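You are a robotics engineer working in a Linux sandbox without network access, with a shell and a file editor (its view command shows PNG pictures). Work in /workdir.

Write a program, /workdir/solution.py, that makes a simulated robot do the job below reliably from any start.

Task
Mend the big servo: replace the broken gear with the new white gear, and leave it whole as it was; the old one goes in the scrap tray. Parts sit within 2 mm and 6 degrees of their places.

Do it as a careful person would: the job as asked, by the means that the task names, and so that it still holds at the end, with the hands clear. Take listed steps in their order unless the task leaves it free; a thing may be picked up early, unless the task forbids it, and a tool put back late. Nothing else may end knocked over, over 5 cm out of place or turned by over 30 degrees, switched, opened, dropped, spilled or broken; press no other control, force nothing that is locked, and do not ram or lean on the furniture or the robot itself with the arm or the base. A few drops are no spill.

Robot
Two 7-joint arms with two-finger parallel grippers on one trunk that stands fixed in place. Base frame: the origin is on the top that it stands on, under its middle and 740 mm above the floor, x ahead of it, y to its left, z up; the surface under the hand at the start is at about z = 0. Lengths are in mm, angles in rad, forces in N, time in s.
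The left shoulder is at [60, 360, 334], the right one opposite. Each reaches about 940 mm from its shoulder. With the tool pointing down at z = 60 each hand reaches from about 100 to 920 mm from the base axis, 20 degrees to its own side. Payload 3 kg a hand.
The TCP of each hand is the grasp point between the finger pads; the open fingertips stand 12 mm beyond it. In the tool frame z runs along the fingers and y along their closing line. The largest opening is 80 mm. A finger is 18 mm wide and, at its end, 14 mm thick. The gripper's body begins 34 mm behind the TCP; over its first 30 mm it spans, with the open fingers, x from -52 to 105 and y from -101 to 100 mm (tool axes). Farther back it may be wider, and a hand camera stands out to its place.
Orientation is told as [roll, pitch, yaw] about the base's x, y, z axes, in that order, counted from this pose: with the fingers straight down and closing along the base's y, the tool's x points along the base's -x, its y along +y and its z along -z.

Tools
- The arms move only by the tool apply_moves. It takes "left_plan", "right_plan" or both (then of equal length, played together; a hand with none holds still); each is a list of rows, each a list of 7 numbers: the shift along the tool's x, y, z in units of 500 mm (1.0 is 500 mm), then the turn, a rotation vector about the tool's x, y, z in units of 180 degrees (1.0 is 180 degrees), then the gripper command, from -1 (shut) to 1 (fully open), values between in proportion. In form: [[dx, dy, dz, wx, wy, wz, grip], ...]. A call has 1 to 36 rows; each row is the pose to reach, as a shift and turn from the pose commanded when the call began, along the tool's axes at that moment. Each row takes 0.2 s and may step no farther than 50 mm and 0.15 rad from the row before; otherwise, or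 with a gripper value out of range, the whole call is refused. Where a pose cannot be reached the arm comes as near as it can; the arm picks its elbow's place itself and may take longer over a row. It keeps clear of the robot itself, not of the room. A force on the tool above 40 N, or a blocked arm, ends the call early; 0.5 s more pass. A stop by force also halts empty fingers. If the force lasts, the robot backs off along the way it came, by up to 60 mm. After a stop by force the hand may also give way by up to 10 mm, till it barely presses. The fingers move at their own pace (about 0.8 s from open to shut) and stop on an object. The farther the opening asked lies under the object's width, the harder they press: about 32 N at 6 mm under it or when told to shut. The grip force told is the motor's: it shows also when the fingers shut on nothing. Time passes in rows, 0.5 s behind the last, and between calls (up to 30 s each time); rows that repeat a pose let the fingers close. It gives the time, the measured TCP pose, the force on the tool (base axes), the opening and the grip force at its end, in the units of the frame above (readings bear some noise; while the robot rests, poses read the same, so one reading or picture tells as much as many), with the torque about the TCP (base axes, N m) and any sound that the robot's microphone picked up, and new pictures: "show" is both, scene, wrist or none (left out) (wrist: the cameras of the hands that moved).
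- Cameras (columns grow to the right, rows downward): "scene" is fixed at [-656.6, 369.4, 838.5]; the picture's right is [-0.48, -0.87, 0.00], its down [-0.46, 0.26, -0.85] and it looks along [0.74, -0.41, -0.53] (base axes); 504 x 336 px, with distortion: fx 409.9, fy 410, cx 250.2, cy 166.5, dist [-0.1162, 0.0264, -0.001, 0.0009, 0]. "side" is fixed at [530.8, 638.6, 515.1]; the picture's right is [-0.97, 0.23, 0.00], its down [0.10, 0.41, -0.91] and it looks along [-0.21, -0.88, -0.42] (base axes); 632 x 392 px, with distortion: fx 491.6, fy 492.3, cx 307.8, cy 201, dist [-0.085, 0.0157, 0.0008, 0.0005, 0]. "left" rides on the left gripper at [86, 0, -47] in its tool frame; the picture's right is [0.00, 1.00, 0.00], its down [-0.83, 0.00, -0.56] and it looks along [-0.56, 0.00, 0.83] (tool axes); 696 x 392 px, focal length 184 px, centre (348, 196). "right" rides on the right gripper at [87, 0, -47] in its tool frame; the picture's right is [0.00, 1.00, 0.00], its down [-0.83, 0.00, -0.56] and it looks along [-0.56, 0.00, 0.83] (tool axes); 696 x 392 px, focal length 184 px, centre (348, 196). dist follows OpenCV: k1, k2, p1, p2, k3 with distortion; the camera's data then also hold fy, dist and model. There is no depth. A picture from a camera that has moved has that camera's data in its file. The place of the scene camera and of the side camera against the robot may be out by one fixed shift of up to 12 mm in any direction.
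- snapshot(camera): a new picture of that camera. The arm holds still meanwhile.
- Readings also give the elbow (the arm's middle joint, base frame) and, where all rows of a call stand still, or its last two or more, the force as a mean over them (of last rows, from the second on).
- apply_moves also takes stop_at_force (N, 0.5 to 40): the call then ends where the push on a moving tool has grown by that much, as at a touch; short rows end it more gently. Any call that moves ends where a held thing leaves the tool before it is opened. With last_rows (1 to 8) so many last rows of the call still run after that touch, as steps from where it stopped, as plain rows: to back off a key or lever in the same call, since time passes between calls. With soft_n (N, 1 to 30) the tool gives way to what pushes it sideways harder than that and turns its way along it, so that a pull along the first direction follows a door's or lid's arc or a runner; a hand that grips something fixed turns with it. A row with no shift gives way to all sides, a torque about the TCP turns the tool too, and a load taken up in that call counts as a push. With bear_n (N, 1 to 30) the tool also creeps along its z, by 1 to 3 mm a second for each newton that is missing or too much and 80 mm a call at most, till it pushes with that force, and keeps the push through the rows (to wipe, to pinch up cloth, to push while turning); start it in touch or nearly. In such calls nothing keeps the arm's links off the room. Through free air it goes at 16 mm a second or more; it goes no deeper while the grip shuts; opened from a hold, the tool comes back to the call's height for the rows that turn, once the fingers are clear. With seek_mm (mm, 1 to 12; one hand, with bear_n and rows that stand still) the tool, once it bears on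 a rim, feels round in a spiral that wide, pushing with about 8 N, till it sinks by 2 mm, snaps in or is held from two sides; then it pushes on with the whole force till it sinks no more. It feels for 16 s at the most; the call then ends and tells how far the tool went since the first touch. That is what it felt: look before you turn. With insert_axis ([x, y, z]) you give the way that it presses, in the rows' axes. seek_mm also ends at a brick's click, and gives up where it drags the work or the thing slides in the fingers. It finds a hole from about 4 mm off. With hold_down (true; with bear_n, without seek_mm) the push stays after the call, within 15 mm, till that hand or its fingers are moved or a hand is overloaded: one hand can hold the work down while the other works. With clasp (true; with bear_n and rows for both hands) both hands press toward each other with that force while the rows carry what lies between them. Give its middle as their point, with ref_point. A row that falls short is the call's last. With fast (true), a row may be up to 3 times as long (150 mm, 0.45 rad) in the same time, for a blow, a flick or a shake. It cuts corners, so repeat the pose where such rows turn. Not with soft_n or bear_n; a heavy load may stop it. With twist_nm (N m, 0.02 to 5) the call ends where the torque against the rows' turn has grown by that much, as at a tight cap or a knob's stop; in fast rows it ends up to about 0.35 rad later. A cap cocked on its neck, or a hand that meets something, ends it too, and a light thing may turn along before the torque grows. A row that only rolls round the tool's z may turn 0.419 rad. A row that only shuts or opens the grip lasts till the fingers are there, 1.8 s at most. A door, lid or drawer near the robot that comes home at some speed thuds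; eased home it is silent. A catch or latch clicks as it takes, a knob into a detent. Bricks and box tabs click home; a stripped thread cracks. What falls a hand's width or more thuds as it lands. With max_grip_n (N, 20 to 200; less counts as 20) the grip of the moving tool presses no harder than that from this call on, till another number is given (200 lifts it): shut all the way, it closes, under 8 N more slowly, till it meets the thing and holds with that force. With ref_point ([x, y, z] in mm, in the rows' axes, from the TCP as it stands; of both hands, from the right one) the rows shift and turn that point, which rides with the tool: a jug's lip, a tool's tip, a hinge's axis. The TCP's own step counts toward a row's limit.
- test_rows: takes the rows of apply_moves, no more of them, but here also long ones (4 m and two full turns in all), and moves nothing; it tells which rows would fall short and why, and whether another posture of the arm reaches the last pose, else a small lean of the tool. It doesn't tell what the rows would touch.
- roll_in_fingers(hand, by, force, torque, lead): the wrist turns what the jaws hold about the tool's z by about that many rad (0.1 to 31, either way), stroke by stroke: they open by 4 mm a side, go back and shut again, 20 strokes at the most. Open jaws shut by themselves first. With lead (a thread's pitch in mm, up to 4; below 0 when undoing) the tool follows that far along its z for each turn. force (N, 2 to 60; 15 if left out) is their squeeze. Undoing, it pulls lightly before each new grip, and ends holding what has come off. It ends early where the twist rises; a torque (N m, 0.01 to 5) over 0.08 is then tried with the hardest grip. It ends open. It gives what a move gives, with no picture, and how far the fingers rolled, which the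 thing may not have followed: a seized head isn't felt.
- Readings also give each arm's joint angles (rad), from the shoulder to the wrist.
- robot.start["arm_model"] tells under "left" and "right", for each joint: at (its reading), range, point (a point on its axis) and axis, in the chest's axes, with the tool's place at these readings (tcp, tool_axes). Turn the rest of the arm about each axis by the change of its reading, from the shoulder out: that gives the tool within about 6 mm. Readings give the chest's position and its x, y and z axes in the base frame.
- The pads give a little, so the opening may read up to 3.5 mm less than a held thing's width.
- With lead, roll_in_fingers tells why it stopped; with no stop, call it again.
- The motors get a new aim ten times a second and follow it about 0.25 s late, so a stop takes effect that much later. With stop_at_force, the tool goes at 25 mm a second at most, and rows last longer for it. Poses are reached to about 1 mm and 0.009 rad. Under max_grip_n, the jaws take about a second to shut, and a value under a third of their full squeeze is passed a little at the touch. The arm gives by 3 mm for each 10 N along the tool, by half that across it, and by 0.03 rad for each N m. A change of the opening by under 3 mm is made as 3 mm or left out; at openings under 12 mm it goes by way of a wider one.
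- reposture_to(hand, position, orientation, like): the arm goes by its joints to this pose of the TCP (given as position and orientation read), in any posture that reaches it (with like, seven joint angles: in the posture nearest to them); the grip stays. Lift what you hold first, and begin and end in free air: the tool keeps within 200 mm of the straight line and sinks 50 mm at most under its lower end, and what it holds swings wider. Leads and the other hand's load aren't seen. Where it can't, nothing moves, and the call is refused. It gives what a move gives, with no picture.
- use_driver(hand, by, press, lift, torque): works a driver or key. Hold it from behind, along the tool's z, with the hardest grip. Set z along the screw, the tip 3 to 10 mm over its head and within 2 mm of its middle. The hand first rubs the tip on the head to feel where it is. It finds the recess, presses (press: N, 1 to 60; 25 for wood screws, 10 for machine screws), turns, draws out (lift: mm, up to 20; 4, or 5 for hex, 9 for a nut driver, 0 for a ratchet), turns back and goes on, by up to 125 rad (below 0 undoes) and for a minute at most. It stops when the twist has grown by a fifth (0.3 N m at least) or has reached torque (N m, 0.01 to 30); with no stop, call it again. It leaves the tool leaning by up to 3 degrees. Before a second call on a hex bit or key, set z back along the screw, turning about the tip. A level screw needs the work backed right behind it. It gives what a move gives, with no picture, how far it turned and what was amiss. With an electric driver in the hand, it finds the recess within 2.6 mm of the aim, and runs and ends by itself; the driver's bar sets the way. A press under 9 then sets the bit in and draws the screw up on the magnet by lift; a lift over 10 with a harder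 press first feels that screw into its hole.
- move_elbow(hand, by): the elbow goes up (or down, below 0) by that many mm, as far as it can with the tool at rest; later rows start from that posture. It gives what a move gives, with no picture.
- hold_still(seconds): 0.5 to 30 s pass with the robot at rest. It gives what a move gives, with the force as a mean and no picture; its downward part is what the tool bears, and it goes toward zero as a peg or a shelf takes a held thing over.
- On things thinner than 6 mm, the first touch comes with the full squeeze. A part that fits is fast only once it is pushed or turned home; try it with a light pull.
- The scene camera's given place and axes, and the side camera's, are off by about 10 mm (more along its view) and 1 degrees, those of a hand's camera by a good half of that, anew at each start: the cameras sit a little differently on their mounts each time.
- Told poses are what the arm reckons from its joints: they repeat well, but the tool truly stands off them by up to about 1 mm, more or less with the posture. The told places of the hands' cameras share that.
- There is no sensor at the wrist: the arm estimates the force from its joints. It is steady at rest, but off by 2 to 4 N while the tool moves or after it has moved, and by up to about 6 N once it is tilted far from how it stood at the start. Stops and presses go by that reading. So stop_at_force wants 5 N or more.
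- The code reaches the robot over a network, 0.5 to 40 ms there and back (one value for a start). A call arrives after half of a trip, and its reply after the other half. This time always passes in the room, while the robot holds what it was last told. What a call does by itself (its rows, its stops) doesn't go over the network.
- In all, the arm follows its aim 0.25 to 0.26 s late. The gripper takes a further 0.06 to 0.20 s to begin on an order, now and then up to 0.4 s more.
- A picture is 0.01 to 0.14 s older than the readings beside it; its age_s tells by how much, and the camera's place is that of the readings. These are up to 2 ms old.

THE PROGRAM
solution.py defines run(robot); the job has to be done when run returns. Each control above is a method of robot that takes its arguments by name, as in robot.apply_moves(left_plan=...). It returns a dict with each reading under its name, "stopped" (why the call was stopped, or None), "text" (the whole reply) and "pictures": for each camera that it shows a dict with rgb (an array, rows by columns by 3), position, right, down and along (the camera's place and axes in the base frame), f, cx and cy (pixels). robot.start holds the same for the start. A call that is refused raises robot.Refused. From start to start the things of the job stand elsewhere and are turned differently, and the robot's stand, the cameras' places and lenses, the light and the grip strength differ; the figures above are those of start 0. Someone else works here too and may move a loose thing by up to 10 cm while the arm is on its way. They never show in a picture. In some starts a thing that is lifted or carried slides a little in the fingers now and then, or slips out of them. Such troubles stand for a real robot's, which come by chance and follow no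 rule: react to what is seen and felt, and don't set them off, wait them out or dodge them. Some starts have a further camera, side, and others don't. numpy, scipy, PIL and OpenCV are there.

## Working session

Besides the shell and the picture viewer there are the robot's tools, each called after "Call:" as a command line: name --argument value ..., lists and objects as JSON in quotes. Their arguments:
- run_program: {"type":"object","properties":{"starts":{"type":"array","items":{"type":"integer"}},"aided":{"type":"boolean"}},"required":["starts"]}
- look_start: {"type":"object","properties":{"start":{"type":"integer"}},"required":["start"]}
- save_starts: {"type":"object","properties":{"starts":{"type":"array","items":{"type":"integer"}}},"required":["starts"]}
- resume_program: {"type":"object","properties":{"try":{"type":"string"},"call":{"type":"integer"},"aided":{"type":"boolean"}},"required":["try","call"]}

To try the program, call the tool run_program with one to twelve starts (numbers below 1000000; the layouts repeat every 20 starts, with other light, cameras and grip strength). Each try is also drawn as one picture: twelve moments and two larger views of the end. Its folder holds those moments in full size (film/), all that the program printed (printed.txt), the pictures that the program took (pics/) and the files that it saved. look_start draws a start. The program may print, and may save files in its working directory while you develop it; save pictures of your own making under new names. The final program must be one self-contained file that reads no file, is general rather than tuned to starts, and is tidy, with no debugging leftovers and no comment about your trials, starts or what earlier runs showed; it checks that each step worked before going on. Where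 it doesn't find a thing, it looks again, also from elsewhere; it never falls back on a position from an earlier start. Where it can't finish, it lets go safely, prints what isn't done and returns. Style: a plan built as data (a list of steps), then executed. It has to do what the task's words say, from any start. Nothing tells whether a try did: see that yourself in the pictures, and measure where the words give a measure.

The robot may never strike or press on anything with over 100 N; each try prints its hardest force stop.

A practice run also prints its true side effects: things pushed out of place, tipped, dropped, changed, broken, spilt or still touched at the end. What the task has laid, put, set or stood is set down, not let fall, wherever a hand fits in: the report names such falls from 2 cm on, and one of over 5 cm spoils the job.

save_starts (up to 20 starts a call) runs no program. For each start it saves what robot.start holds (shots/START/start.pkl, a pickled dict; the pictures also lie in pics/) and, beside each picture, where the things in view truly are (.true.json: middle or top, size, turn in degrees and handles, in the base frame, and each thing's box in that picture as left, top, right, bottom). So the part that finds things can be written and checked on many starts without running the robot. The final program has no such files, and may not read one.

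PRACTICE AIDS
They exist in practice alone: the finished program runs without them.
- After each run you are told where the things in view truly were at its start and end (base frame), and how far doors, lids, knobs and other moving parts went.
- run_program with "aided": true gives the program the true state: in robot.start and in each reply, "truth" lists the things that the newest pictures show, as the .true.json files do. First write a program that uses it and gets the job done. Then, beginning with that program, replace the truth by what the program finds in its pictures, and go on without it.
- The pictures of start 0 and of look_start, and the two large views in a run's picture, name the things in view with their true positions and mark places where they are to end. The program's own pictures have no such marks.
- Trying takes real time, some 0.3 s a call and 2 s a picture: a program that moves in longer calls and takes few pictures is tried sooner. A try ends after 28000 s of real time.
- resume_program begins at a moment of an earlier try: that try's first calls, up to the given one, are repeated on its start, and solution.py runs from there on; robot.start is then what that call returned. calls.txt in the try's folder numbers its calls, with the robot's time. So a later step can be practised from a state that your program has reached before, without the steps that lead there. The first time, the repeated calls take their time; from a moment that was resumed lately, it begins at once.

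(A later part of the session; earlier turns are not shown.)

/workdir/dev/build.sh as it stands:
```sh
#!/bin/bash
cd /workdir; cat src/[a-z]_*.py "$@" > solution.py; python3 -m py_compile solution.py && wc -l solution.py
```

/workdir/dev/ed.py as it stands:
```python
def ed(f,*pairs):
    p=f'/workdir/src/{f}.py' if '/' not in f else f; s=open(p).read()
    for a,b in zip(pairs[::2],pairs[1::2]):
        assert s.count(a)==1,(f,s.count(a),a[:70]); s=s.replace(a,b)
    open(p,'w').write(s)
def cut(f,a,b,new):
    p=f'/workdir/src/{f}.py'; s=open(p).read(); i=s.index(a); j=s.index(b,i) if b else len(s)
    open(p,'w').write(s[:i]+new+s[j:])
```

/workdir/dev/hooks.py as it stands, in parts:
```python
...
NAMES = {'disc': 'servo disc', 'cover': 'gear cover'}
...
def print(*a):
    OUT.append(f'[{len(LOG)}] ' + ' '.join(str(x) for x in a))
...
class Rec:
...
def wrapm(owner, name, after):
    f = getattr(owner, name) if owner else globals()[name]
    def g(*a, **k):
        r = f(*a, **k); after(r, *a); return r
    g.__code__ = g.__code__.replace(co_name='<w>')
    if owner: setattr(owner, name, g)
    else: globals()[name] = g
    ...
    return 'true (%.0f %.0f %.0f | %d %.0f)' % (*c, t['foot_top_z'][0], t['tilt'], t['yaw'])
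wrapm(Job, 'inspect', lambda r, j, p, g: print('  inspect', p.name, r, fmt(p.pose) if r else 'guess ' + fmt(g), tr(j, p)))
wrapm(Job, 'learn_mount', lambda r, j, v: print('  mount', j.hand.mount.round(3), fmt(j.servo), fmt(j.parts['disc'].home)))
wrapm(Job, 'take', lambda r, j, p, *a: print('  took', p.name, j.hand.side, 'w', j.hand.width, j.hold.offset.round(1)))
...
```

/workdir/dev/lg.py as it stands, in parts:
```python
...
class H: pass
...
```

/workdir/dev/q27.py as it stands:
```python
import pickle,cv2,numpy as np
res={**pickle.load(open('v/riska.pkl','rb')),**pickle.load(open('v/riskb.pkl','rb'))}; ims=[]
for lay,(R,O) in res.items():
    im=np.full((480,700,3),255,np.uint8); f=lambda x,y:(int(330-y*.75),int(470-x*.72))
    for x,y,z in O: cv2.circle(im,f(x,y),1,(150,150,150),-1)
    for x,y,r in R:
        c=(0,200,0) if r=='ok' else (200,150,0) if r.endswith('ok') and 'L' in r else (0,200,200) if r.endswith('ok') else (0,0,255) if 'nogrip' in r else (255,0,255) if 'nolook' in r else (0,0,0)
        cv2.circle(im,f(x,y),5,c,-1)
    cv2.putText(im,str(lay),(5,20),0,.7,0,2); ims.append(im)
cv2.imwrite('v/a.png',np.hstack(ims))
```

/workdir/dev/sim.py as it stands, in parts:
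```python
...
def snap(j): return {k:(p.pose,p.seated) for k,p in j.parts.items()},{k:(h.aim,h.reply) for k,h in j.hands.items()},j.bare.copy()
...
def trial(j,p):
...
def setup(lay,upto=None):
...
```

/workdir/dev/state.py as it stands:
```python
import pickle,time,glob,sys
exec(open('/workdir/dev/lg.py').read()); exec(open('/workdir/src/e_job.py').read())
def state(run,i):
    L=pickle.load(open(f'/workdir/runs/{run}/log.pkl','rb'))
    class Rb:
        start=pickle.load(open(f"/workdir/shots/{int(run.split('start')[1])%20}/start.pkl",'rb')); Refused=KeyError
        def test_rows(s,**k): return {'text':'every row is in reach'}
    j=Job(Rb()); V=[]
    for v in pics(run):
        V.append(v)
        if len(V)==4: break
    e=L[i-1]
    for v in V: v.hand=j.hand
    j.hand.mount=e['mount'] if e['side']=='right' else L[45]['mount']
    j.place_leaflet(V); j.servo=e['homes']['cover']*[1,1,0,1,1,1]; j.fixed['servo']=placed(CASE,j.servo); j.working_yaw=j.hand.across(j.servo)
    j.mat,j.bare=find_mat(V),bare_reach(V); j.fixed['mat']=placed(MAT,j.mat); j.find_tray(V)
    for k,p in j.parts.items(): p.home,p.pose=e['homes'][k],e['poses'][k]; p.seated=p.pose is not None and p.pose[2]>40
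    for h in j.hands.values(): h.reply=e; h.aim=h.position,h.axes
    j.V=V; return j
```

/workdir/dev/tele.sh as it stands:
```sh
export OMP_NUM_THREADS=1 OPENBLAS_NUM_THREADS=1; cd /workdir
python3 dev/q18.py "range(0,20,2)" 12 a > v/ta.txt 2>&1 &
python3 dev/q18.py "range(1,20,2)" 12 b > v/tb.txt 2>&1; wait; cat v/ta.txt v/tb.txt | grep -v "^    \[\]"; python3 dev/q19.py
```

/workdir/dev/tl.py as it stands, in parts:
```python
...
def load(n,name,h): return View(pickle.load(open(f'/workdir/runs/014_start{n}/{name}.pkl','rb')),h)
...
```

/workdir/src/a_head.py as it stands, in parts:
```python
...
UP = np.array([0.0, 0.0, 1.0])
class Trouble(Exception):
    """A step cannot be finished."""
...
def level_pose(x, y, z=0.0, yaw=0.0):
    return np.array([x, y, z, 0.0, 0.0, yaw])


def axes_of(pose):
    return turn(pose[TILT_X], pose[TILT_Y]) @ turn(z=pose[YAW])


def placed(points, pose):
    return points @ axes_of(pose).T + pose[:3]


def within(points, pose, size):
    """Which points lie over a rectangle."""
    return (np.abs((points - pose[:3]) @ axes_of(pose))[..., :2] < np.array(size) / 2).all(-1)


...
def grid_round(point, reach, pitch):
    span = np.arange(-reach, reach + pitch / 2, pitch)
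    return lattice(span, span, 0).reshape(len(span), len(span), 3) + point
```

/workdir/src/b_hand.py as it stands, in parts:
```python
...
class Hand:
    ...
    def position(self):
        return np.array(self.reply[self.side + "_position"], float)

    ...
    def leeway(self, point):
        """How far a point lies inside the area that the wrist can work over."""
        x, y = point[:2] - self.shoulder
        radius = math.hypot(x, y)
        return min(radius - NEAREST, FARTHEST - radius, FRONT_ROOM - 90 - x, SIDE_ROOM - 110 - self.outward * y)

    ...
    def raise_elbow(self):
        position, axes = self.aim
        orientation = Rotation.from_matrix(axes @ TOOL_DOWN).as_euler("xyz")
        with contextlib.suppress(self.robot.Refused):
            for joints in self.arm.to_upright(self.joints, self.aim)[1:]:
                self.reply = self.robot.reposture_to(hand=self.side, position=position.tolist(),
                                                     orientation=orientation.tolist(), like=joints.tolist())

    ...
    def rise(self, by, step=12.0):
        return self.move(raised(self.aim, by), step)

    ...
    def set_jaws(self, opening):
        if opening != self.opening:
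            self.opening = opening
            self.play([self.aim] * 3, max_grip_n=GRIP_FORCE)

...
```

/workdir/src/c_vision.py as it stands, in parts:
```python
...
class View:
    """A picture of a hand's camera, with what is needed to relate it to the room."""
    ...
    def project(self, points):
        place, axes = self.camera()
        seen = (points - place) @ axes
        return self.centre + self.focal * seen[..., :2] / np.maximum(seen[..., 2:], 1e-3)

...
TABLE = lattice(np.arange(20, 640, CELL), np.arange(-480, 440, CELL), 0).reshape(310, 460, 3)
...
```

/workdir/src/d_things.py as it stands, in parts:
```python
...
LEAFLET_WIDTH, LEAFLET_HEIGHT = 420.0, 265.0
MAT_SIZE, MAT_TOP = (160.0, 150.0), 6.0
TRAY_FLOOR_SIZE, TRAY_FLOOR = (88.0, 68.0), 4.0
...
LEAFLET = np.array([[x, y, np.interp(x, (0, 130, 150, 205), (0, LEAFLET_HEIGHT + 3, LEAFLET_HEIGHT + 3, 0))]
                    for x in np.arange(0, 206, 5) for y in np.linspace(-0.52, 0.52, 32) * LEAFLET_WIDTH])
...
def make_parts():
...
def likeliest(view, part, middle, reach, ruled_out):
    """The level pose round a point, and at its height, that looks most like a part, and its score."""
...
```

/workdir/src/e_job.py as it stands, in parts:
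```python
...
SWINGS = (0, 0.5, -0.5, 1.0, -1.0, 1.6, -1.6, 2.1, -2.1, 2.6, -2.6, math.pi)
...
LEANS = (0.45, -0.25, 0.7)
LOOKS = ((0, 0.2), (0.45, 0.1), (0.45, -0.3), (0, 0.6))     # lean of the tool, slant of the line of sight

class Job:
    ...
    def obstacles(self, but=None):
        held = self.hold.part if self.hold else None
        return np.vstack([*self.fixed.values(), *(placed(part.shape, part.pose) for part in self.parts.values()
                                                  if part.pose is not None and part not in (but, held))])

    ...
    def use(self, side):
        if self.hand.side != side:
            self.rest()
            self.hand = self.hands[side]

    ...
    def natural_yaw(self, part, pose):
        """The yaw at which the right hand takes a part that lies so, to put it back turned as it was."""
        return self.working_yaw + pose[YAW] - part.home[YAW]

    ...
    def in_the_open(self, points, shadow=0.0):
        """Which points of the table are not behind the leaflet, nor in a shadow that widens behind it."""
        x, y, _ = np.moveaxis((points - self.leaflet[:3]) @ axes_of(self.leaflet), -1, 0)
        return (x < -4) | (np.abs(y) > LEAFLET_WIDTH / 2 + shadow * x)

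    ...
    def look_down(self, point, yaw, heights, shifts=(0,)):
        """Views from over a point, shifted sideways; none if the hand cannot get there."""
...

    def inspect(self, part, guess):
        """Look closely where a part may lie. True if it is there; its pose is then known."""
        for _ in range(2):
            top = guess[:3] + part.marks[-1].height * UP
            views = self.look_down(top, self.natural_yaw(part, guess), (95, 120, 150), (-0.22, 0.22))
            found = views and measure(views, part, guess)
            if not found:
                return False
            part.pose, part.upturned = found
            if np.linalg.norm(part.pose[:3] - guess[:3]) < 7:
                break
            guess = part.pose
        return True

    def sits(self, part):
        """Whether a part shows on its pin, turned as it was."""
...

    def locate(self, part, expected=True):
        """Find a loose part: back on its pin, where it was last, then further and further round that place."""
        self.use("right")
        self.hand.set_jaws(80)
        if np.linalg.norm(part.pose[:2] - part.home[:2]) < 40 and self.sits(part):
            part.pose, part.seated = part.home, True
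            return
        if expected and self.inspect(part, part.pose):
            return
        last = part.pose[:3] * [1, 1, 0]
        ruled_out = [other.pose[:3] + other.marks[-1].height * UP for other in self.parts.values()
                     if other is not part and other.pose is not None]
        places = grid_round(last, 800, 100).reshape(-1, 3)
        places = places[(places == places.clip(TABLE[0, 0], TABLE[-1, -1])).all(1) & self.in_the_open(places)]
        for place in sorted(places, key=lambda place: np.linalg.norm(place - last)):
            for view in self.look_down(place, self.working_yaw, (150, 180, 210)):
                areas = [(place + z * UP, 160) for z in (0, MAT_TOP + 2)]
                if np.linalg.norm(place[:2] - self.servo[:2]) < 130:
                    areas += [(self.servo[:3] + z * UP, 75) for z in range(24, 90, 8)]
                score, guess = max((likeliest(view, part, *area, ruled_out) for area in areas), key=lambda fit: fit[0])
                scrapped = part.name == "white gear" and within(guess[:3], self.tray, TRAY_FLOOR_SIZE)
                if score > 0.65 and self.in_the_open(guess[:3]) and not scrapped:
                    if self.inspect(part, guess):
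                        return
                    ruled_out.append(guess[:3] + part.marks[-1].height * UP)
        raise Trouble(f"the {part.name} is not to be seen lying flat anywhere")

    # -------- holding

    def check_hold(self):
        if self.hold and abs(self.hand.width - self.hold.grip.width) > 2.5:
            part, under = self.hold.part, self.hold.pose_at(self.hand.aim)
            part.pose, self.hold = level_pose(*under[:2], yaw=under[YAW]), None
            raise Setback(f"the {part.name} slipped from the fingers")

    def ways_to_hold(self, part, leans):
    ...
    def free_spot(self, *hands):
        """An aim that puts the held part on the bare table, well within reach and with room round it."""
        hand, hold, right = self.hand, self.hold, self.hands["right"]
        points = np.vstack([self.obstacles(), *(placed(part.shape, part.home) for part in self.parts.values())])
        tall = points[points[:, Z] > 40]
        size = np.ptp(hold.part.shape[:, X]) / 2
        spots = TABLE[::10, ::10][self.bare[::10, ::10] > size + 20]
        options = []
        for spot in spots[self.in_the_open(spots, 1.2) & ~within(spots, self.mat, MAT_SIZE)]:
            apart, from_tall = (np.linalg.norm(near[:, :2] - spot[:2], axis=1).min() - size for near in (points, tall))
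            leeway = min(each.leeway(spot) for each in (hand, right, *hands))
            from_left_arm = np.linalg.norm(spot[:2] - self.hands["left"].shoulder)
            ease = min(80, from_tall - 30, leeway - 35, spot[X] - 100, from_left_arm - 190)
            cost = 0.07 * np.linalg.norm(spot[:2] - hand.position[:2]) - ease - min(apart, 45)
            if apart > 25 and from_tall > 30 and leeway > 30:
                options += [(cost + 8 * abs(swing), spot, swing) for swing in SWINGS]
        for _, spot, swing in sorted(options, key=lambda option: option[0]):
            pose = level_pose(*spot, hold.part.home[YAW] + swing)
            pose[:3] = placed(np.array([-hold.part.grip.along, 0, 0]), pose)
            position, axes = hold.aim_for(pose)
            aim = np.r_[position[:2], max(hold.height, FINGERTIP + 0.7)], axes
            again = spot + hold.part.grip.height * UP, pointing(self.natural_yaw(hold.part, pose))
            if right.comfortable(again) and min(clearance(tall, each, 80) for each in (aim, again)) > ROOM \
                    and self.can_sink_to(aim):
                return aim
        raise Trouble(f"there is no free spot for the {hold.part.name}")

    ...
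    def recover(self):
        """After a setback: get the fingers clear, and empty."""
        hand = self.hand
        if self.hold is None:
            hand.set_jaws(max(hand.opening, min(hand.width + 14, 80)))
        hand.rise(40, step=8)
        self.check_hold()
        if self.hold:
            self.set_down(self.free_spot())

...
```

```bash
cd /workdir && cat > dev/q29.py <<'E'
exec(open('dev/sim.py').read())
o=pickle.load(open('v/telea.pkl','rb'))+pickle.load(open('v/teleb.pkl','rb'))
bad=[x for x in o if not x[3].endswith('ok')]
pickle.dump(bad,open('v/bad.pkl','wb'))
LOOKS=((0,0.2),(0.45,0.1),(0.2,-0.2),(0.45,-0.3),(0,0.6))
for lay,n,pose,r,_ in bad:
    j=setup(lay,n); p=j.parts[n]; p.pose=pose; s=snap(j); r2=trial(j,p)
    lf=((pose[:3]-j.leaflet[:3])@axes_of(j.leaflet))[:2].round(); sv=((pose[:3]-j.servo[:3])@axes_of(j.servo))[:2].round()
    print(lay,n,pose[:2].round(),r,'->',r2,'leaflet',lf,'servo',sv)
    if 'nospot' in r2:
        hand,hold,right=j.hand,j.hold,j.hands['right']; import collections; C=collections.Counter()
        points=np.vstack([j.obstacles(),*(placed(q.shape,q.home) for q in j.parts.values())]); tall=points[points[:,Z]>40]; size=np.ptp(hold.part.shape[:,X])/2
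        spots=TABLE[::10,::10][j.bare[::10,::10]>size+20]; ok=[]
        for spot in spots[j.in_the_open(spots,1.2)&~within(spots,j.mat,MAT_SIZE)]:
            apart,ft=(np.linalg.norm(near[:,:2]-spot[:2],axis=1).min()-size for near in (points,tall)); lw=min(e.leeway(spot) for e in (hand,right))
            C['apart' if apart<=25 else 'tall' if ft<=30 else 'leeway' if lw<=30 else 'ok']+=1
            if apart>25 and ft>30 and lw>30: ok.append(tuple(spot[:2].astype(int).tolist()))
        print('    ',dict(C),ok[:20])
E
OMP_NUM_THREADS=1 python3 dev/q29.py
```

```text
2 output gear [ 491. -273.] nogrip -> nogrip leaflet [   1. -237.] servo [-258. -285.]
14 brass gear [ 442. -191.] nogrip -> nogrip leaflet [  52. -242.] servo [-224. -188.]
14 brass gear [ 456. -189.] nogrip -> nogrip leaflet [  65. -239.] servo [-222. -202.]
14 brass gear [ 401. -182.] nogrip -> nogrip leaflet [  10. -238.] servo [-216. -148.]
14 disc [ 441. -202.] nogrip -> nogrip leaflet [  52. -254.] servo [-236. -187.]
16 brass gear [ 289. -240.] Lnospot -> Lnospot leaflet [ -52. -281.] servo [-274.  -35.]
     {'apart': 72, 'leeway': 291, 'tall': 4, 'ok': 17} [(140, 0), (140, 20), (180, 20), (180, 40), (340, -240), (340, 0), (340, 20), (340, 40), (340, 60), (340, 80), (340, 100), (340, 120), (360, -300), (360, -280), (360, -260), (360, -240), (380, -260)]
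16 brass gear [ 368. -209.] nogrip -> nogrip leaflet [  22. -238.] servo [-243. -114.]
16 cover [173.  66.] Lnospot -> Lnospot leaflet [-214.    3.] servo [33. 79.]
     {'apart': 36, 'leeway': 181, 'tall': 3} []
18 cover [ 352. -377.] L2nospot -> L2nospot leaflet [  47. -401.] servo [-411. -147.]
     {'apart': 32, 'leeway': 180, 'tall': 4, 'ok': 9} [(320, 0), (320, 20), (320, 40), (320, 60), (320, 80), (340, 100), (360, -300), (360, -280), (380, -300)]
13 brass gear [ 406. -111.] nogrip -> nogrip leaflet [  27. -246.] servo [-143. -152.]
13 brass gear [ 411. -102.] nogrip -> nogrip leaflet [  30. -236.] servo [-134. -158.]
17 cover [ 212. -131.] L3nospot -> L3nospot leaflet [-153.  -82.] servo [-114.   -9.]
     {'apart': 26, 'leeway': 118, 'ok': 10, 'tall': 1} [(280, -140), (280, -120), (300, -120), (300, -100), (300, -80), (320, 20), (320, 40), (480, 220), (480, 240), (500, 220)]
```

```bash
cd /workdir && sed -i "s/nolook/noview/g" dev/sim.py dev/q26.py dev/q27.py && cat > /tmp/e.py <<'E'
exec(open('dev/ed.py').read())
ed('e_job', "LOOKS = ((0, 0.2), (0.45, 0.1), (0.45, -0.3), (0, 0.6))     # lean of the tool, slant of the line of sight",
 "LOOKS = ((0, 0.2), (0.45, 0.1), (0.2, -0.2), (0.45, -0.3), (0, 0.6))    # lean of the tool, slant of the line of sight")
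cut('e_job', "        tall = points[points[:, Z] > 40]\n", "        for _, spot, swing in sorted(options", '''        tall, size = points[points[:, Z] > 40], np.ptp(hold.part.shape[:, X]) / 2
        sides = self.fixed["leaflet"][np.abs(LEAFLET[:, Y]) > LEAFLET_WIDTH / 2]
        spots, bare = TABLE[::10, ::10], self.bare[::10, ::10] - size
        usable = (bare > 8) & self.in_the_open(spots, 1.2) & ~within(spots, self.mat, MAT_SIZE)
        options = []
        for spot, plain in zip(spots[usable], bare[usable]):
            apart, from_tall, from_sides = (np.linalg.norm(near[:, :2] - spot[:2], axis=1).min() - size
                                            for near in (points, tall, sides))
            leeway = min(each.leeway(spot) for each in (hand, right, *hands))
            from_left_arm = np.linalg.norm(spot[:2] - self.hands["left"].shoulder)
            ease = min(80, from_tall - 30, 2 * from_sides - 170, leeway - 35, spot[X] - 100, from_left_arm - 190)
            cramp = max(20 - plain, 25 - apart, 30 - from_tall, 30 - leeway)
            cost = 0.07 * np.linalg.norm(spot[:2] - hand.position[:2]) - ease - min(apart, 45) + 200 * (cramp > 0)
            if cramp < 15:
                options += [(cost + 8 * abs(swing), spot, swing) for swing in SWINGS]
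''')
E
python3 /tmp/e.py; dev/build.sh dev/hooks.py; time bash dev/tele.sh
```

```text
1423 solution.py
0 {'dis': (380, -140), 'cov': (400, -257), 'out': (160, 100), 'bra': (300, 260), 'bro': (108, -111), 'whi': (288, 139)}
2 {'dis': (340, -100), 'cov': (360, -217), 'out': (280, -100), 'bra': (360, -40), 'bro': (295, 30), 'whi': (237, 190)}
4 {'dis': (440, -240), 'cov': (148, 105), 'out': (480, -300), 'bra': (420, -300), 'bro': (312, -121), 'whi': (287, 238)}
6 {'dis': (360, -160), 'cov': (148, 105), 'out': (400, -240), 'bra': (180, -60), 'bro': (273, -92), 'whi': (287, 239)}
8 {'dis': (360, -80), 'cov': (148, 105), 'out': (380, -160), 'bra': (380, 20), 'bro': (269, -112), 'whi': (289, 240)}
10 {'dis': (320, 80), 'cov': (200, -97), 'out': (380, 260), 'bra': (340, -160), 'bro': (309, -42), 'whi': (238, 239)}
12 {'dis': (440, -240), 'cov': (148, 105), 'out': (480, -300), 'bra': (420, -300), 'bro': (337, -43), 'whi': (288, 239)}
14 {'dis': (420, -300), 'cov': (148, 105), 'out': (340, -40), 'bra': (480, -300), 'bro': (256, -113), 'whi': (288, 239)}
16 {'dis': (140, 140), 'cov': (400, -357), 'out': (180, -40), 'bra': (120, 80), 'bro': (274, -107), 'whi': (287, 240)}
18 {'dis': (260, -80), 'cov': (335, 89), 'out': (300, -40), 'bra': (400, -320), 'bro': (109, -119), 'whi': (237, 238)}
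1 {'dis': (140, 140), 'cov': (400, -337), 'out': (360, 100), 'bra': (360, -60), 'bro': (256, -77), 'whi': (287, 237)}
3 {'dis': (340, -100), 'cov': (440, -297), 'out': (360, -20), 'bra': (380, -200), 'bro': (229, -176), 'whi': (288, 239)}
5 {'dis': (320, -120), 'cov': (120, 123), 'out': (380, 60), 'bra': (340, 0), 'bro': (173, -208), 'whi': (288, 189)}
7 {'dis': (140, 140), 'cov': (154, -69), 'out': (340, -180), 'bra': (340, 20), 'bro': (289, -87), 'whi': (287, 240)}
9 {'dis': (280, -100), 'cov': (80, 163), 'out': (280, 320), 'bra': (280, 60), 'bro': (149, -211), 'whi': (238, 190)}
11 {'dis': (140, 140), 'cov': (154, -69), 'out': (360, 100), 'bra': (340, 0), 'bro': (318, -134), 'whi': (288, 239)}
13 {'dis': (440, -240), 'cov': (148, 105), 'out': (480, -300), 'bra': (380, -200), 'bro': (189, -119), 'whi': (288, 238)}
15 {'dis': (300, -80), 'cov': (148, 105), 'out': (360, 100), 'bra': (200, -60), 'bro': (241, -186), 'whi': (288, 239)}
17 {'dis': (300, -100), 'cov': (400, 263), 'out': (300, 40), 'bra': (280, 320), 'bro': (192, -243), 'whi': (237, 189)}
19 {'dis': (140, 140), 'cov': (154, -69), 'out': (340, -40), 'bra': (380, -220), 'bro': (292, -140), 'whi': (287, 239)}
base Counter({'ok': 100})
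white gear 0 {}
brass gear 240 {'ok': 190, 'L-0.3ok': 2, 'R-0.2ok': 11, 'R-0.3ok': 8, 'Lok': 15, 'LLok': 5, 'L+0.7ok': 1, 'R+0.7ok': 4, 'R+0.4ok': 2, 'R+0.5ok': 2}
output gear 240 {'ok': 213, 'Lok': 11, 'R-0.2ok': 9, 'R+0.4ok': 2, 'R-0.3ok': 5}
cover 240 {'ok': 152, 'R3ok': 26, 'Lok': 25, 'R+0.73ok': 4, 'R2ok': 23, 'R-0.2ok': 1, 'R-0.22ok': 2, 'R1ok': 3, 'Rok': 3, 'R1R1ok': 1}
disc 240 {'ok': 206, 'R-0.2ok': 7, 'R+0.7ok': 7, 'Lok': 11, 'R-0.3ok': 4, 'R+0.4ok': 2, 'L-0.3ok': 1, 'R+0.5ok': 2}
real	6m4.239s
user	9m32.191s
sys	0m0.962s
```

```bash
cd /workdir && cat > dev/q30.py <<'E'
import sys,json,glob,numpy as np
run=sys.argv[1]; a,b=int(sys.argv[2]),int(sys.argv[3]); t0=0; s=''
for l in open(f'runs/{run}/calls.txt'):
    n,t,_,k=l.split()[:4]; n=int(n); t=float(t)
    if a<=n<=b: s+={'apply_moves':'%.1f'%(t-t0),'test_rows':'t','snapshot':f'S[{n}]','reposture_to':'R'}[k]+' '
    t0=t
print(s)
E
python3 dev/q30.py 036_start309 40 640; echo; python3 dev/q30.py 037_start309 40 640
```

```text
S[40] t t 1.6 S[44] t t 3.0 S[48] t t 1.8 S[52] t t 2.9 S[56] 2.5 t t 2.5 S[61] t t 1.5 S[65] t 1.4 S[68] t 2.9 1.6 1.5 0.7 0.8 0.7 0.8 0.7 1.1 1.2 1.1 1.2 1.1 0.9 1.4 1.1 1.2 t t 3.5 1.8 1.1 1.1 1.2 1.1 0.8 1.3 1.2 1.5 t t 3.8 1.1 S[103] t 1.5 S[106] t 1.7 1.6 1.5 0.8 0.7 0.7 0.8 0.7 1.2 1.1 1.1 1.2 1.1 1.0 1.3 1.2 2.1 t t 3.7 3.6 1.7 1.2 1.1 1.1 1.2 0.7 1.4 1.1 1.9 t t 1.8 S[141] t 1.5 S[144] t 3.7 0.9 R R R 0.8 R R R 0.7 R R R 2.2 1.7 1.6 0.7 0.7 0.8 0.7 0.8 1.1 1.1 1.2 1.1 1.2 0.9 1.6 1.1 1.1 t t 3.8 1.7 1.2 1.1 1.1 1.2 1.3 1.2 1.7 t t 1.5 S[190] t 1.3 S[193] t 3.8 0.7 1.8 1.5 0.8 0.7 1.1 1.2 1.1 1.2 1.1 1.1 1.4 1.1 1.4 t t 3.8 1.7 1.2 1.1 1.1 1.2 1.3 1.2 1.7 t t 3.5 S[224] t 1.4 S[227] t t 3.8 2.1 1.6 t t R R 0.7 0.9 S[239] t 1.6 S[242] t 3.7 1.4 0.7 R 1.7 t 3.8 2.5 1.8 1.5 0.7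 1.2 1.1 1.2 1.1 1.1 1.2 1.5 1.2 1.4 t t 2.8 1.7 1.2 1.1 1.1 1.2 0.9 1.4 1.1 t 3.7 3.8 1.3 t t 3.8 1.9 S[283] t 1.5 S[286] t t 1.5 S[290] t 1.6 S[293] t t 3.8 0.9 S[298] t 1.4 S[301] t t 3.8 1.7 1.6 0.7 0.7 0.8 0.7 0.8 1.1 1.1 1.2 1.1 1.2 1.1 1.3 1.2 1.7 t t 2.4 1.7 1.1 1.2 1.1 1.2 0.9 1.8 1.1 1.7 t t 3.8 2.9 S[337] t 1.4 S[340] t t t t 3.8 3.7 2.0 1.5 0.8 0.7 0.7 0.8 0.7 1.2 1.1 1.2 1.1 0.9 1.2 0.7 1.6 1.1 1.7 t 2.7 1.4 0.7 0.8 0.7 0.7 1.2 1.1 1.1 1.2 1.1 1.2 1.1 1.2 1.1 1.1 1.2 0.7 1.8 1.1 1.8 t t 1.6 S[389] t t t t 3.6 S[395] t 1.3 S[398] t t 3.5 1.7 1.6 0.7 0.8 0.7 0.8 0.7 1.1 1.2 1.1 1.2 1.1 0.9 1.6 1.1 1.8 t 3.8 1.4 0.7 0.8 0.7 0.8 1.1 1.1 1.2 1.1 1.2 1.1 1.1 1.2 0.9 0.8 0.7 1.3 1.2 1.7 t t 1.5 S[442] t t 3.5 S[446] t 1.3 S[449] t t 1.5 1.8 1.5 0.8 0.7 0.7 0.8 0.7 1.2 1.1 1.2 1.1 1.1 1.2 1.5 1.2 1.7 t 3.8 1.3 0.8 0.7 0.8 0.7 1.1 1.0 1.1 1.2 1.1 1.1 0.8 0.7 1.4 1.1 1.7 t t 1.6 S[490] t t 3.7 2.6 S[495] t 1.5 S[498] t t 1.7 1.6 1.5 0.7 0.8 0.7 0.8 0.7 1.1 1.2 1.1 1.2 1.1 1.1 1.6 1.1 1.8 t 3.7 3.4 1.3 0.8 0.7 0.8 0.7 1.1 1.2 1.1 1.2 1.1 1.2 1.1 1.1 1.2 1.1 1.2 1.1 1.1 1.2 1.1 1.2 1.1 1.2 1.2 1.1 1.0 0.7 1.1 1.2 1.1 1.2 1.1 1.2 1.1 1.3 1.2 1.5 t t 1.5 S[561] t t 2.1 S[565] t 1.5 S[568] t t 3.8 1.1 1.6 1.5 0.7 0.8 0.7 0.8 0.7 1.1 1.2 1.1 1.2 1.1 0.9 1.4 1.1 1.8 t t 3.7 1.4 0.7 0.7 0.8 0.7 1.2 1.1 1.1 1.2 1.1 1.3 1.1 1.2 1.1 1.2 1.1 0.9 1.8 1.1 1.6 t t 1.5 S[615] t t 3.1 S[619] t 1.5 S[622] t t 1.5 S[626] t 1.6 S[629] t 3.8 2.6 

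S[40] t t 1.6 S[44] t t 3.0 S[48] t t 1.8 S[52] t t 2.9 S[56] 2.5 t t 2.7 S[61] t t 1.5 S[65] t 1.3 S[68] t 2.9 1.6 1.5 0.9 0.7 0.7 1.2 1.1 1.2 1.1 1.1 1.0 1.5 1.2 1.1 t t 3.5 1.8 1.1 1.2 1.1 1.1 0.8 1.3 1.2 1.5 t t 3.8 1.1 S[101] t 1.6 S[104] t 1.8 1.5 1.6 0.7 1.1 1.2 1.1 1.1 1.2 1.1 1.6 1.1 2.1 t t 3.8 3.5 1.8 1.1 1.2 1.1 1.1 0.8 1.3 1.2 1.9 t t 1.7 S[135] t 1.6 S[138] t 3.7 0.8 R R R 0.8 R R R 0.7 R R R 2.1 1.7 1.6 0.7 0.8 0.7 0.7 0.8 1.1 1.2 1.1 1.1 1.2 1.1 1.4 1.1 1.1 t t 3.8 0.7 1.7 1.2 1.1 1.2 1.1 0.8 1.3 1.1 1.8 t t 1.6 S[186] t 1.3 S[189] t 3.8 0.7 1.8 1.5 0.7 0.8 0.7 0.8 0.7 1.1 1.2 1.1 1.2 1.1 1.1 1.4 1.1 1.4 t t 3.7 1.7 1.2 0.9 1.2 1.1 1.0 1.3 1.1 1.8 t t t t 3.5 S[226] t 1.3 S[229] t t 3.8 2.3 S[234] t 1.5 S[237] t 3.7 2.8 t 3.8 2.5 1.8 1.5 0.8 0.7 0.7 0.8 0.7 1.2 1.1 1.1 1.2 1.1 1.2 1.5 1.2 1.3 t t 2.8 1.7 1.2 1.1 1.1 1.2 0.9 1.4 1.1 t 3.8 3.7 1.4 t t 3.8 1.9 S[279] t 1.6 S[282] t t 1.5 S[286] t 1.5 S[289] t t 3.9 0.9 S[294] t 1.4 S[297] t t 3.6 1.7 1.6 0.7 0.8 0.7 0.8 0.7 1.1 1.2 1.1 1.2 1.1 1.1 1.4 1.1 1.8 t t 1.3 R R R 1.8 1.7 1.2 1.1 1.2 1.1 0.7 1.4 1.1 1.6 t t 3.7 3.8 1.1 S[338] t 1.4 S[341] t t t t 1.5 R R R 3.7 3.8 1.1 2.2 1.5 0.7 0.8 0.7 0.8 1.1 1.2 1.1 1.1 1.2 0.9 1.6 1.1 1.8 t 3.0 1.3 0.7 0.8 0.7 0.8 1.1 1.1 1.2 1.1 1.2 1.1 1.1 1.2 1.1 1.2 0.9 0.7 1.4 1.1 1.8 t t 1.6 S[393] t t t t 3.6 S[399] t 1.4 S[402] t t 3.5 1.8 1.5 0.8 0.7 0.7 0.8 1.1 1.2 1.1 1.2 1.1 1.1 1.6 1.1 1.8 t 3.8 1.3 0.8 1.1 1.1 1.2 1.1 1.2 1.1 1.1 1.2 0.9 0.8 1.3 1.1 1.8 t t 1.5 S[441] t t 3.6 S[445] t 1.3 S[448] t t 1.6 1.7 1.5 0.8 1.1 1.2 1.1 1.1 1.2 1.1 1.4 1.1 1.8 t 3.8 1.3 0.8 0.7 0.7 0.8 1.1 1.2 1.1 1.1 1.2 1.1 0.8 0.7 1.3 1.2 1.7 t t 1.6 S[485] t t 3.8 2.3 S[490] t 1.6 S[493] t t 1.7 1.6 1.5 0.7 0.8 0.7 0.7 0.8 1.1 1.2 1.1 1.2 1.1 1.2 1.5 1.1 1.8 t 2.7 R R R 3.7 1.3 1.4 0.7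 0.8 0.7 0.7 1.2 1.1 1.2 1.1 1.1 1.2 1.1 1.2 1.1 1.1 1.2 1.1 1.2 1.1 1.1 1.2 1.1 1.2 1.1 1.1 1.2 1.1 1.2 1.1 1.1 1.2 1.1 1.4 1.1 1.5 t t 1.6 S[558] t t 2.2 S[562] t 1.5 S[565] t t 3.7 1.2 1.5 1.6 0.7 1.2 1.1 1.1 1.2 1.1 1.0 1.3 1.1 1.8 t t 3.6 1.3 0.7 0.8 0.7 0.8 1.1 1.1 1.2 1.1 1.0 0.9 1.1 1.2 1.1 1.2 1.1 1.2 0.9 1.3 1.2 1.7 t t 1.5 S[609] t t 3.2 S[613] t 1.5 S[616] t t 1.6 S[620] t 1.5 S[623] t 3.8 2.5 
```

```bash
cd /workdir && python3 dev/q30.py 036_start302 280 400; cat > solution.py <<'E'
def run(robot):
    print('\n'.join(l for l in robot.start['text'].split('\n') if not l.startswith(('left_', 'chest'))))
E
```

```text
1.2 1.5 1.1 1.8 t t 2.7 1.8 1.1 1.1 1.2 1.1 0.9 0.9 0.8 1.3 1.1 1.5 t t t t 3.8 1.9 S[304] t 1.3 S[307] t t 3.6 1.7 1.6 0.7 0.7 0.7 0.8 0.7 1.1 1.1 1.2 1.1 1.1 1.1 1.4 1.1 1.6 1.5 1.5 1.8 t t 3.5 S[333] t 1.3 S[336] t t 3.5 1.7 1.5 1.0 0.7 0.7 0.8 0.7 1.1 1.1 1.2 1.1 1.1 1.2 1.5 1.1 1.7 t 3.7 0.7 1.8 0.7 0.7 0.8 0.7 1.1 1.1 1.1 1.2 1.1 1.1 1.2 1.1 1.1 1.1 1.0 1.5 2.0 1.1 1.8 t t 1.6 S[382] t t 2.1 S[386] t 1.3 S[389] t t 1.5 1.5 t t 1.6 S[397] t 1.3 S[400] 
```

Call:
resume_program --try "036_start309" --call 231 --aided true

```text
start 309: the program ran to its end; ended at 239 s after 0 calls; force stops 0; side effects: none; picture: runs/038_start309/film.png
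truly, at the start (base frame, mm): white gear middle [255.0, 143.0, 15.0], turned -65.0 degrees; gear cover middle [203.0, 0.0, 63.0], turned -90.0 degrees; servo disc middle [203.0, -17.0, 84.0], turned -90.0 degrees; scrap tray top [148.0, -212.0, 4.0], turned -78.0 degrees; servo leaflet middle [460.0, -32.0, 133.0], turned -96.0 degrees
truly, at the end (base frame, mm): white gear middle [255.0, 143.0, 15.0], turned -65.0 degrees; gear cover middle [380.0, -341.0, 15.0], turned -90.0 degrees; servo disc middle [300.0, -100.0, 5.0], turned 178.0 degrees; scrap tray top [148.0, -212.0, 4.0], turned -78.0 degrees; scrap tray middle [148.0, -212.0, 10.0], turned -78.0 degrees; servo leaflet middle [460.0, -32.0, 133.0], turned -96.0 degrees
time: 239.1
right_position: [172.5, -187.0, 88.1]
right_orientation: [0.002, 0.445, 1.038]
right_contact_force: [1.2, 2.9, -2.5]
right_torque: [-0.19, 0.08, -0.15]
right_gripper_width: 79.9
right_grip_force: 0.1
right_joint angles: [0.665, -0.173, 0.38, 3.023, 0.089, 0.726, -0.093]
right_elbow: [58.2, -323.0, 658.1]
right joints allow a turn about the tool's z of: [2.269, -3.665]
```

Call:
resume_program --try "036_start302" --call 392 --aided true

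```text
start 302: the program ran to its end; ended at 380 s after 0 calls; force stops 0; side effects: none; picture: runs/039_start302/film.png
truly, at the start (base frame, mm): white gear middle [196.0, 133.0, 16.0], turned -105.0 degrees; gear cover middle [203.0, 0.0, 63.0], turned -90.0 degrees; servo disc middle [203.0, -17.0, 84.0], turned -90.0 degrees; scrap tray top [296.0, 29.0, 4.0], turned -60.0 degrees; servo leaflet middle [520.0, -20.0, 133.0], turned -75.0 degrees; number six rib middle [437.0, 433.0, 18.0], turned -180.0 degrees; number three rib middle [404.0, 426.0, 18.0], turned 180.0 degrees; number eight rib middle [371.0, 437.0, 18.0], turned -180.0 degrees; number one rib middle [338.0, 421.0, 18.0], turned 180.0 degrees; scrap tray middle [296.0, 29.0, 10.0], turned -60.0 degrees
truly, at the end (base frame, mm): black gear middle [203.0, 2.0, 53.0], turned -90.0 degrees; white gear middle [203.0, -17.0, 58.0], turned -103.0 degrees; brass gear middle [280.0, -100.0, 5.0], turned -61.0 degrees; output gear middle [420.0, -320.0, 12.0], turned -90.0 degrees; gear cover middle [380.0, -220.0, 15.0], turned -90.0 degrees; servo disc middle [340.0, -100.0, 5.0], turned -90.0 degrees; broken gear middle [304.0, 33.0, 9.0], turned 29.0 degrees; scrap tray top [296.0, 29.0, 4.0], turned -61.0 degrees; scrap tray middle [296.0, 29.0, 10.0], turned -61.0 degrees; servo leaflet middle [520.0, -20.0, 133.0], turned -75.0 degrees
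time: 379.6
right_position: [264.7, -102.1, 52.3]
right_orientation: [-0.002, -0.002, 2.035]
right_contact_force: [1.8, -3.0, 2.6]
right_torque: [0.19, 0.22, -0.03]
right_gripper_width: 79.5
right_grip_force: 0.0
right_joint angles: [0.51, 0.157, 0.272, 2.899, -0.431, 0.099, -0.827]
right_elbow: [161.1, -278.2, 634.1]
right joints allow a turn about the tool's z of: [4.014, -3.316]
```

```bash
cd /workdir && python3 - <<'E'
import pickle,numpy as np,glob
L=pickle.load(open('runs/037_start309/log.pkl','rb'))
for i,e in enumerate(L):
    if 'in_tray' in e['stack'] and i<200: print(i,e['call'],e['right_position'],np.round(e['right_orientation'],2),e['right_joint angles'])
# largest misses of travel calls over all recent logs
M=[]
for f in glob.glob('runs/03[3457]*/log.pkl'):
    L=pickle.load(open(f,'rb'))
    for i,(e,n) in enumerate(zip(L,L[1:])):
        if 'travel' in e['stack'] and e['call']=='apply_moves' and n['side']==e['side']:
            M.append((round(float(np.linalg.norm(n['aim'][0]-e[e['side']+'_position'])),1),f[5:17],i,e[e['side']+'_joint angles']))
M.sort(reverse=True); print(len(M)); [print(m) for m in M[:10]]
print(pickle.load(open('shots/0/start.pkl','rb'))['arm_model']['right']['range'])
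E
```

```text
175 apply_moves [274.0, -17.8, 74.6] [0.   0.29 0.7 ] [0.709, 0.246, 0.265, 2.517, 0.026, 0.667, 0.258]
176 apply_moves [190.6, -187.9, 89.4] [0.   0.45 1.07] [0.682, -0.147, 0.291, 2.995, -0.003, 0.731, -0.108]
177 snapshot [190.6, -187.9, 89.4] [0.   0.45 1.07] [0.682, -0.147, 0.291, 2.995, -0.003, 0.731, -0.108]
178 apply_moves [145.5, -163.6, 89.6] [0.   0.45 1.08] [0.803, -0.157, 0.377, 2.997, 0.143, 0.742, -0.044]
179 snapshot [145.5, -163.6, 89.6] [0.   0.45 1.08] [0.803, -0.157, 0.377, 2.997, 0.143, 0.742, -0.044]
3562
(1.8, '035_start175', 455, [0.286, 0.093, 0.67, 2.714, -0.154, 0.363, -0.469])
(1.8, '035_start172', 473, [1.028, -0.222, -0.618, 2.491, -0.171, 0.836, -0.389])
(1.7, '033_start145', 8, [0.276, -0.431, 0.684, 2.525, 0.319, 0.984, 0.731])
(1.5, '035_start172', 465, [1.363, 0.197, -0.457, 2.477, 0.182, 0.492, -0.82])
(1.5, '035_start172', 420, [1.239, 0.218, -0.063, 2.405, 0.024, 0.518, -0.412])
(1.5, '033_start135', 144, [0.305, -0.288, -0.028, 2.433, -0.033, 1.121, -0.152])
(1.4, '037_start307', 478, [0.297, -0.023, 0.689, 2.758, 0.042, 0.398, -0.621])
(1.4, '037_start306', 193, [0.37, 0.077, 0.681, 2.871, -0.225, 0.216, -1.47])
(1.4, '035_start176', 208, [0.71, 0.215, 0.169, 2.707, -0.15, 0.229, -0.449])
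(1.4, '035_start176', 154, [0.316, 0.038, 0.003, 2.985, 0.01, 0.122, -0.012])
[[-2.86234, 2.86234], [-1.72788, 1.72788], [-2.86234, 2.86234], [0.10472, 3.03687], [-2.86234, 2.86234], [-0.57596, 3.12414], [-3.64774, 2.07694]]
```

```bash
cd /workdir && dev/build.sh dev/hooks.py && cat > dev/q31.py <<'E'
exec(open('/workdir/dev/lg.py').read())
parts=make_parts(); out=[]
runs=sorted(d.split('/')[-2] for d in glob.glob('/workdir/runs/0[23]*/log.pkl') if int(d.split('/')[-2][:3])>=24)[int(sys.argv[1])::2]
for run in runs:
    L=pickle.load(open(f'/workdir/runs/{run}/log.pkl','rb'))
    for i,e in enumerate(L):
        if not e['pictures'] or 'look_down' not in e['stack']: continue
        p=e['pictures']['right']; v=None
        for n in ('output gear','cover','disc','brass gear'):
            t=next((t for t in e.get('truth') or [] if t['name']==NAMES.get(n,n) and 'centre' in t),None); part=parts[n]
            if not t or t['tilt']>8 or t['foot_top_z'][0]>10: continue
            c=np.array(t['centre'],float); c[2]=t['foot_top_z'][0]
            if part.boxy: c[:2]+=17*np.array([math.cos(math.radians(t['yaw'])),math.sin(math.radians(t['yaw']))])
            d=np.array(p['position'])-c
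            if np.hypot(*d[:2])>170 or (d[2]<125 and np.hypot(*d[:2])<45): continue
            if v is None: h=H(); h.mount=e['mount']; v=View({**p,'rgb':cv2.imdecode(p['rgb'],-1)},h)
            px=v.project(placed(part.shape,level_pose(*c,math.radians(t['yaw']+180))))
            if (px<8).any() or (px>[688,250]).any(): continue
            part.pose=level_pose(0,0); s,g=likeliest(v,part,c,28,[])
            out.append((run,i+1,n,np.hypot(*d[:2])/(d[2]-10),d[2],s,np.linalg.norm(g[:2]-c[:2])))
pickle.dump(out,open(f'/workdir/v/sc{sys.argv[1]}.pkl','wb'))
E
export OMP_NUM_THREADS=1 OPENBLAS_NUM_THREADS=1; (python3 dev/q31.py 0 & python3 dev/q31.py 1; wait); python3 - <<'E'
import pickle,numpy as np
o=pickle.load(open('v/sc0.pkl','rb'))+pickle.load(open('v/sc1.pkl','rb'))
for n in ('output gear','cover','disc','brass gear'):
    for a,b in ((0,.3),(.3,.5),(.5,.7),(.7,.9),(.9,1.3)):
        s=[x[5] for x in o if x[2]==n and a<=x[3]<b]
        if s: print(n,(a,b),len(s),np.percentile(s,[0,10,50]).round(2))
E
```

```text
1423 solution.py
output gear (0, 0.3) 13 [0.86 0.87 1.01]
output gear (0.3, 0.5) 11 [0.84 0.91 0.94]
output gear (0.5, 0.7) 14 [0.53 0.57 0.81]
output gear (0.7, 0.9) 87 [0.12 0.17 0.53]
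output gear (0.9, 1.3) 105 [0.11 0.16 0.48]
cover (0, 0.3) 138 [1.   1.03 1.04]
cover (0.5, 0.7) 13 [0.98 0.99 1.02]
cover (0.7, 0.9) 38 [0.98 1.   1.03]
cover (0.9, 1.3) 26 [0.93 1.   1.03]
disc (0, 0.3) 30 [0.94 0.95 0.99]
disc (0.3, 0.5) 19 [0.85 0.92 0.98]
disc (0.5, 0.7) 41 [0.8  0.86 0.94]
disc (0.7, 0.9) 113 [0.77 0.86 0.94]
disc (0.9, 1.3) 183 [0.67 0.78 0.89]
brass gear (0, 0.3) 8 [0.99 1.   1.01]
brass gear (0.3, 0.5) 6 [0.99 1.   1.02]
brass gear (0.5, 0.7) 29 [0.95 0.99 1.01]
brass gear (0.7, 0.9) 53 [0.91 0.98 1.01]
brass gear (0.9, 1.3) 62 [0.89 0.95 1.  ]
```

```bash
cd /workdir && cat > /tmp/e.py <<'E'
exec(open('dev/ed.py').read())
cut('e_job', "    def inspect(self, part, guess):", "            found = views and measure", '''    def inspect(self, part, guess, swing=0.0):
        """Look closely where a part may lie. True if it is there; its pose is then known."""
        for _ in range(2):
            top = guess[:3] + part.marks[-1].height * UP
            views = self.look_down(top, self.natural_yaw(part, guess) + swing, (95, 120, 150), (-0.22, 0.22))
''')
cut('e_job', "    def locate(self, part, expected=True):", "    # -------- holding", '''    def search(self, part, reach, swing):
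        """Look over the table further and further round where a part was last. True once it is found."""
        last = part.pose[:3] * [1, 1, 0]
        ruled_out = [other.pose[:3] + other.marks[-1].height * UP for other in self.parts.values()
                     if other is not part and other.pose is not None]
        places = grid_round(last, reach, 70).reshape(-1, 3)
        places = places[(places == places.clip(TABLE[0, 0], TABLE[-1, -1])).all(1) & self.in_the_open(places)]
        for place in sorted(places, key=lambda place: np.linalg.norm(place - last)):
            for view in self.look_down(place, self.working_yaw + swing, (150, 180, 210)):
                areas = [(place + z * UP, 160) for z in (0, MAT_TOP + 2)]
                if np.linalg.norm(place[:2] - self.servo[:2]) < 130:
                    areas += [(self.servo[:3] + z * UP, 75) for z in range(24, 90, 8)]
                score, guess = max((likeliest(view, part, *area, ruled_out) for area in areas), key=lambda fit: fit[0])
                scrapped = part.name == "white gear" and within(guess[:3], self.tray, TRAY_FLOOR_SIZE)
                if score > 0.65 and self.in_the_open(guess[:3]) and not scrapped:
                    if self.inspect(part, guess, swing):
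                        return True
                    ruled_out.append(guess[:3] + part.marks[-1].height * UP)
        return False

    def locate(self, part, expected=True):
        """Find a loose part: back on its pin, where it was last, near that place, or anywhere from another side."""
        self.use("right")
        self.hand.set_jaws(80)
        if np.linalg.norm(part.pose[:2] - part.home[:2]) < 40 and self.sits(part):
            part.pose, part.seated = part.home, True
        elif not ((expected and self.inspect(part, part.pose)) or self.search(part, 140, 0.0)
                  or self.search(part, 770, -math.pi / 2)):
            raise Trouble(f"the {part.name} is not to be seen lying flat anywhere")

''')
ed('e_job', '''        hand.rise(40, step=8)
        self.check_hold()
''', '''        hand.rise(40, step=8)
        hand.raise_elbow()
        self.check_hold()
''')
s=open('dev/hooks.py').read().replace("lambda r, j, p, g: print('  inspect'","lambda r, j, p, g, *a: print('  inspect'")
s=s.replace("wrapm(Job, 'learn_mount'","wrapm(Job, 'search', lambda r, j, p, reach, sw: (not r or reach > 200) and print('  >> Search', p.name, reach, r))\nwrapm(Job, 'learn_mount'")
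open('dev/hooks.py','w').write(s)
E
python3 /tmp/e.py; dev/build.sh dev/hooks.py; awk 'length>120' src/*.py; cat dev/drops.py
```

```text
1428 solution.py

# ======== practice: let parts fall at random moments ========
import random
_play = Hand.play
RND = []
def play(self, aims, **limits):
    job = self.robot.job
    if not RND: RND.append(random.Random(int(self.robot.start['pictures']['right']['rgb'].sum())))
    if job.hold and self is job.hand and len(aims) > 3:
        for k in range(len(aims)):
            if RND[0].random() < DROP_P:
                name = NAMES.get(job.hold.part.name, job.hold.part.name)
                if k: _play(self, aims[:k])
                self.opening = job.hold.grip.width + 7; at = self.position
                _play(self, (aims[k:k + 2] + [aims[-1]])[:2]); self.opening = 0
                _play(self, [self.aim] * 3)
                key('   DROP', name, at, '/'.join(LOG[-1]['stack'][:3]))
                return False
    return _play(self, aims, **limits)
Hand.play = play
DROP_P = 1 / 90
```

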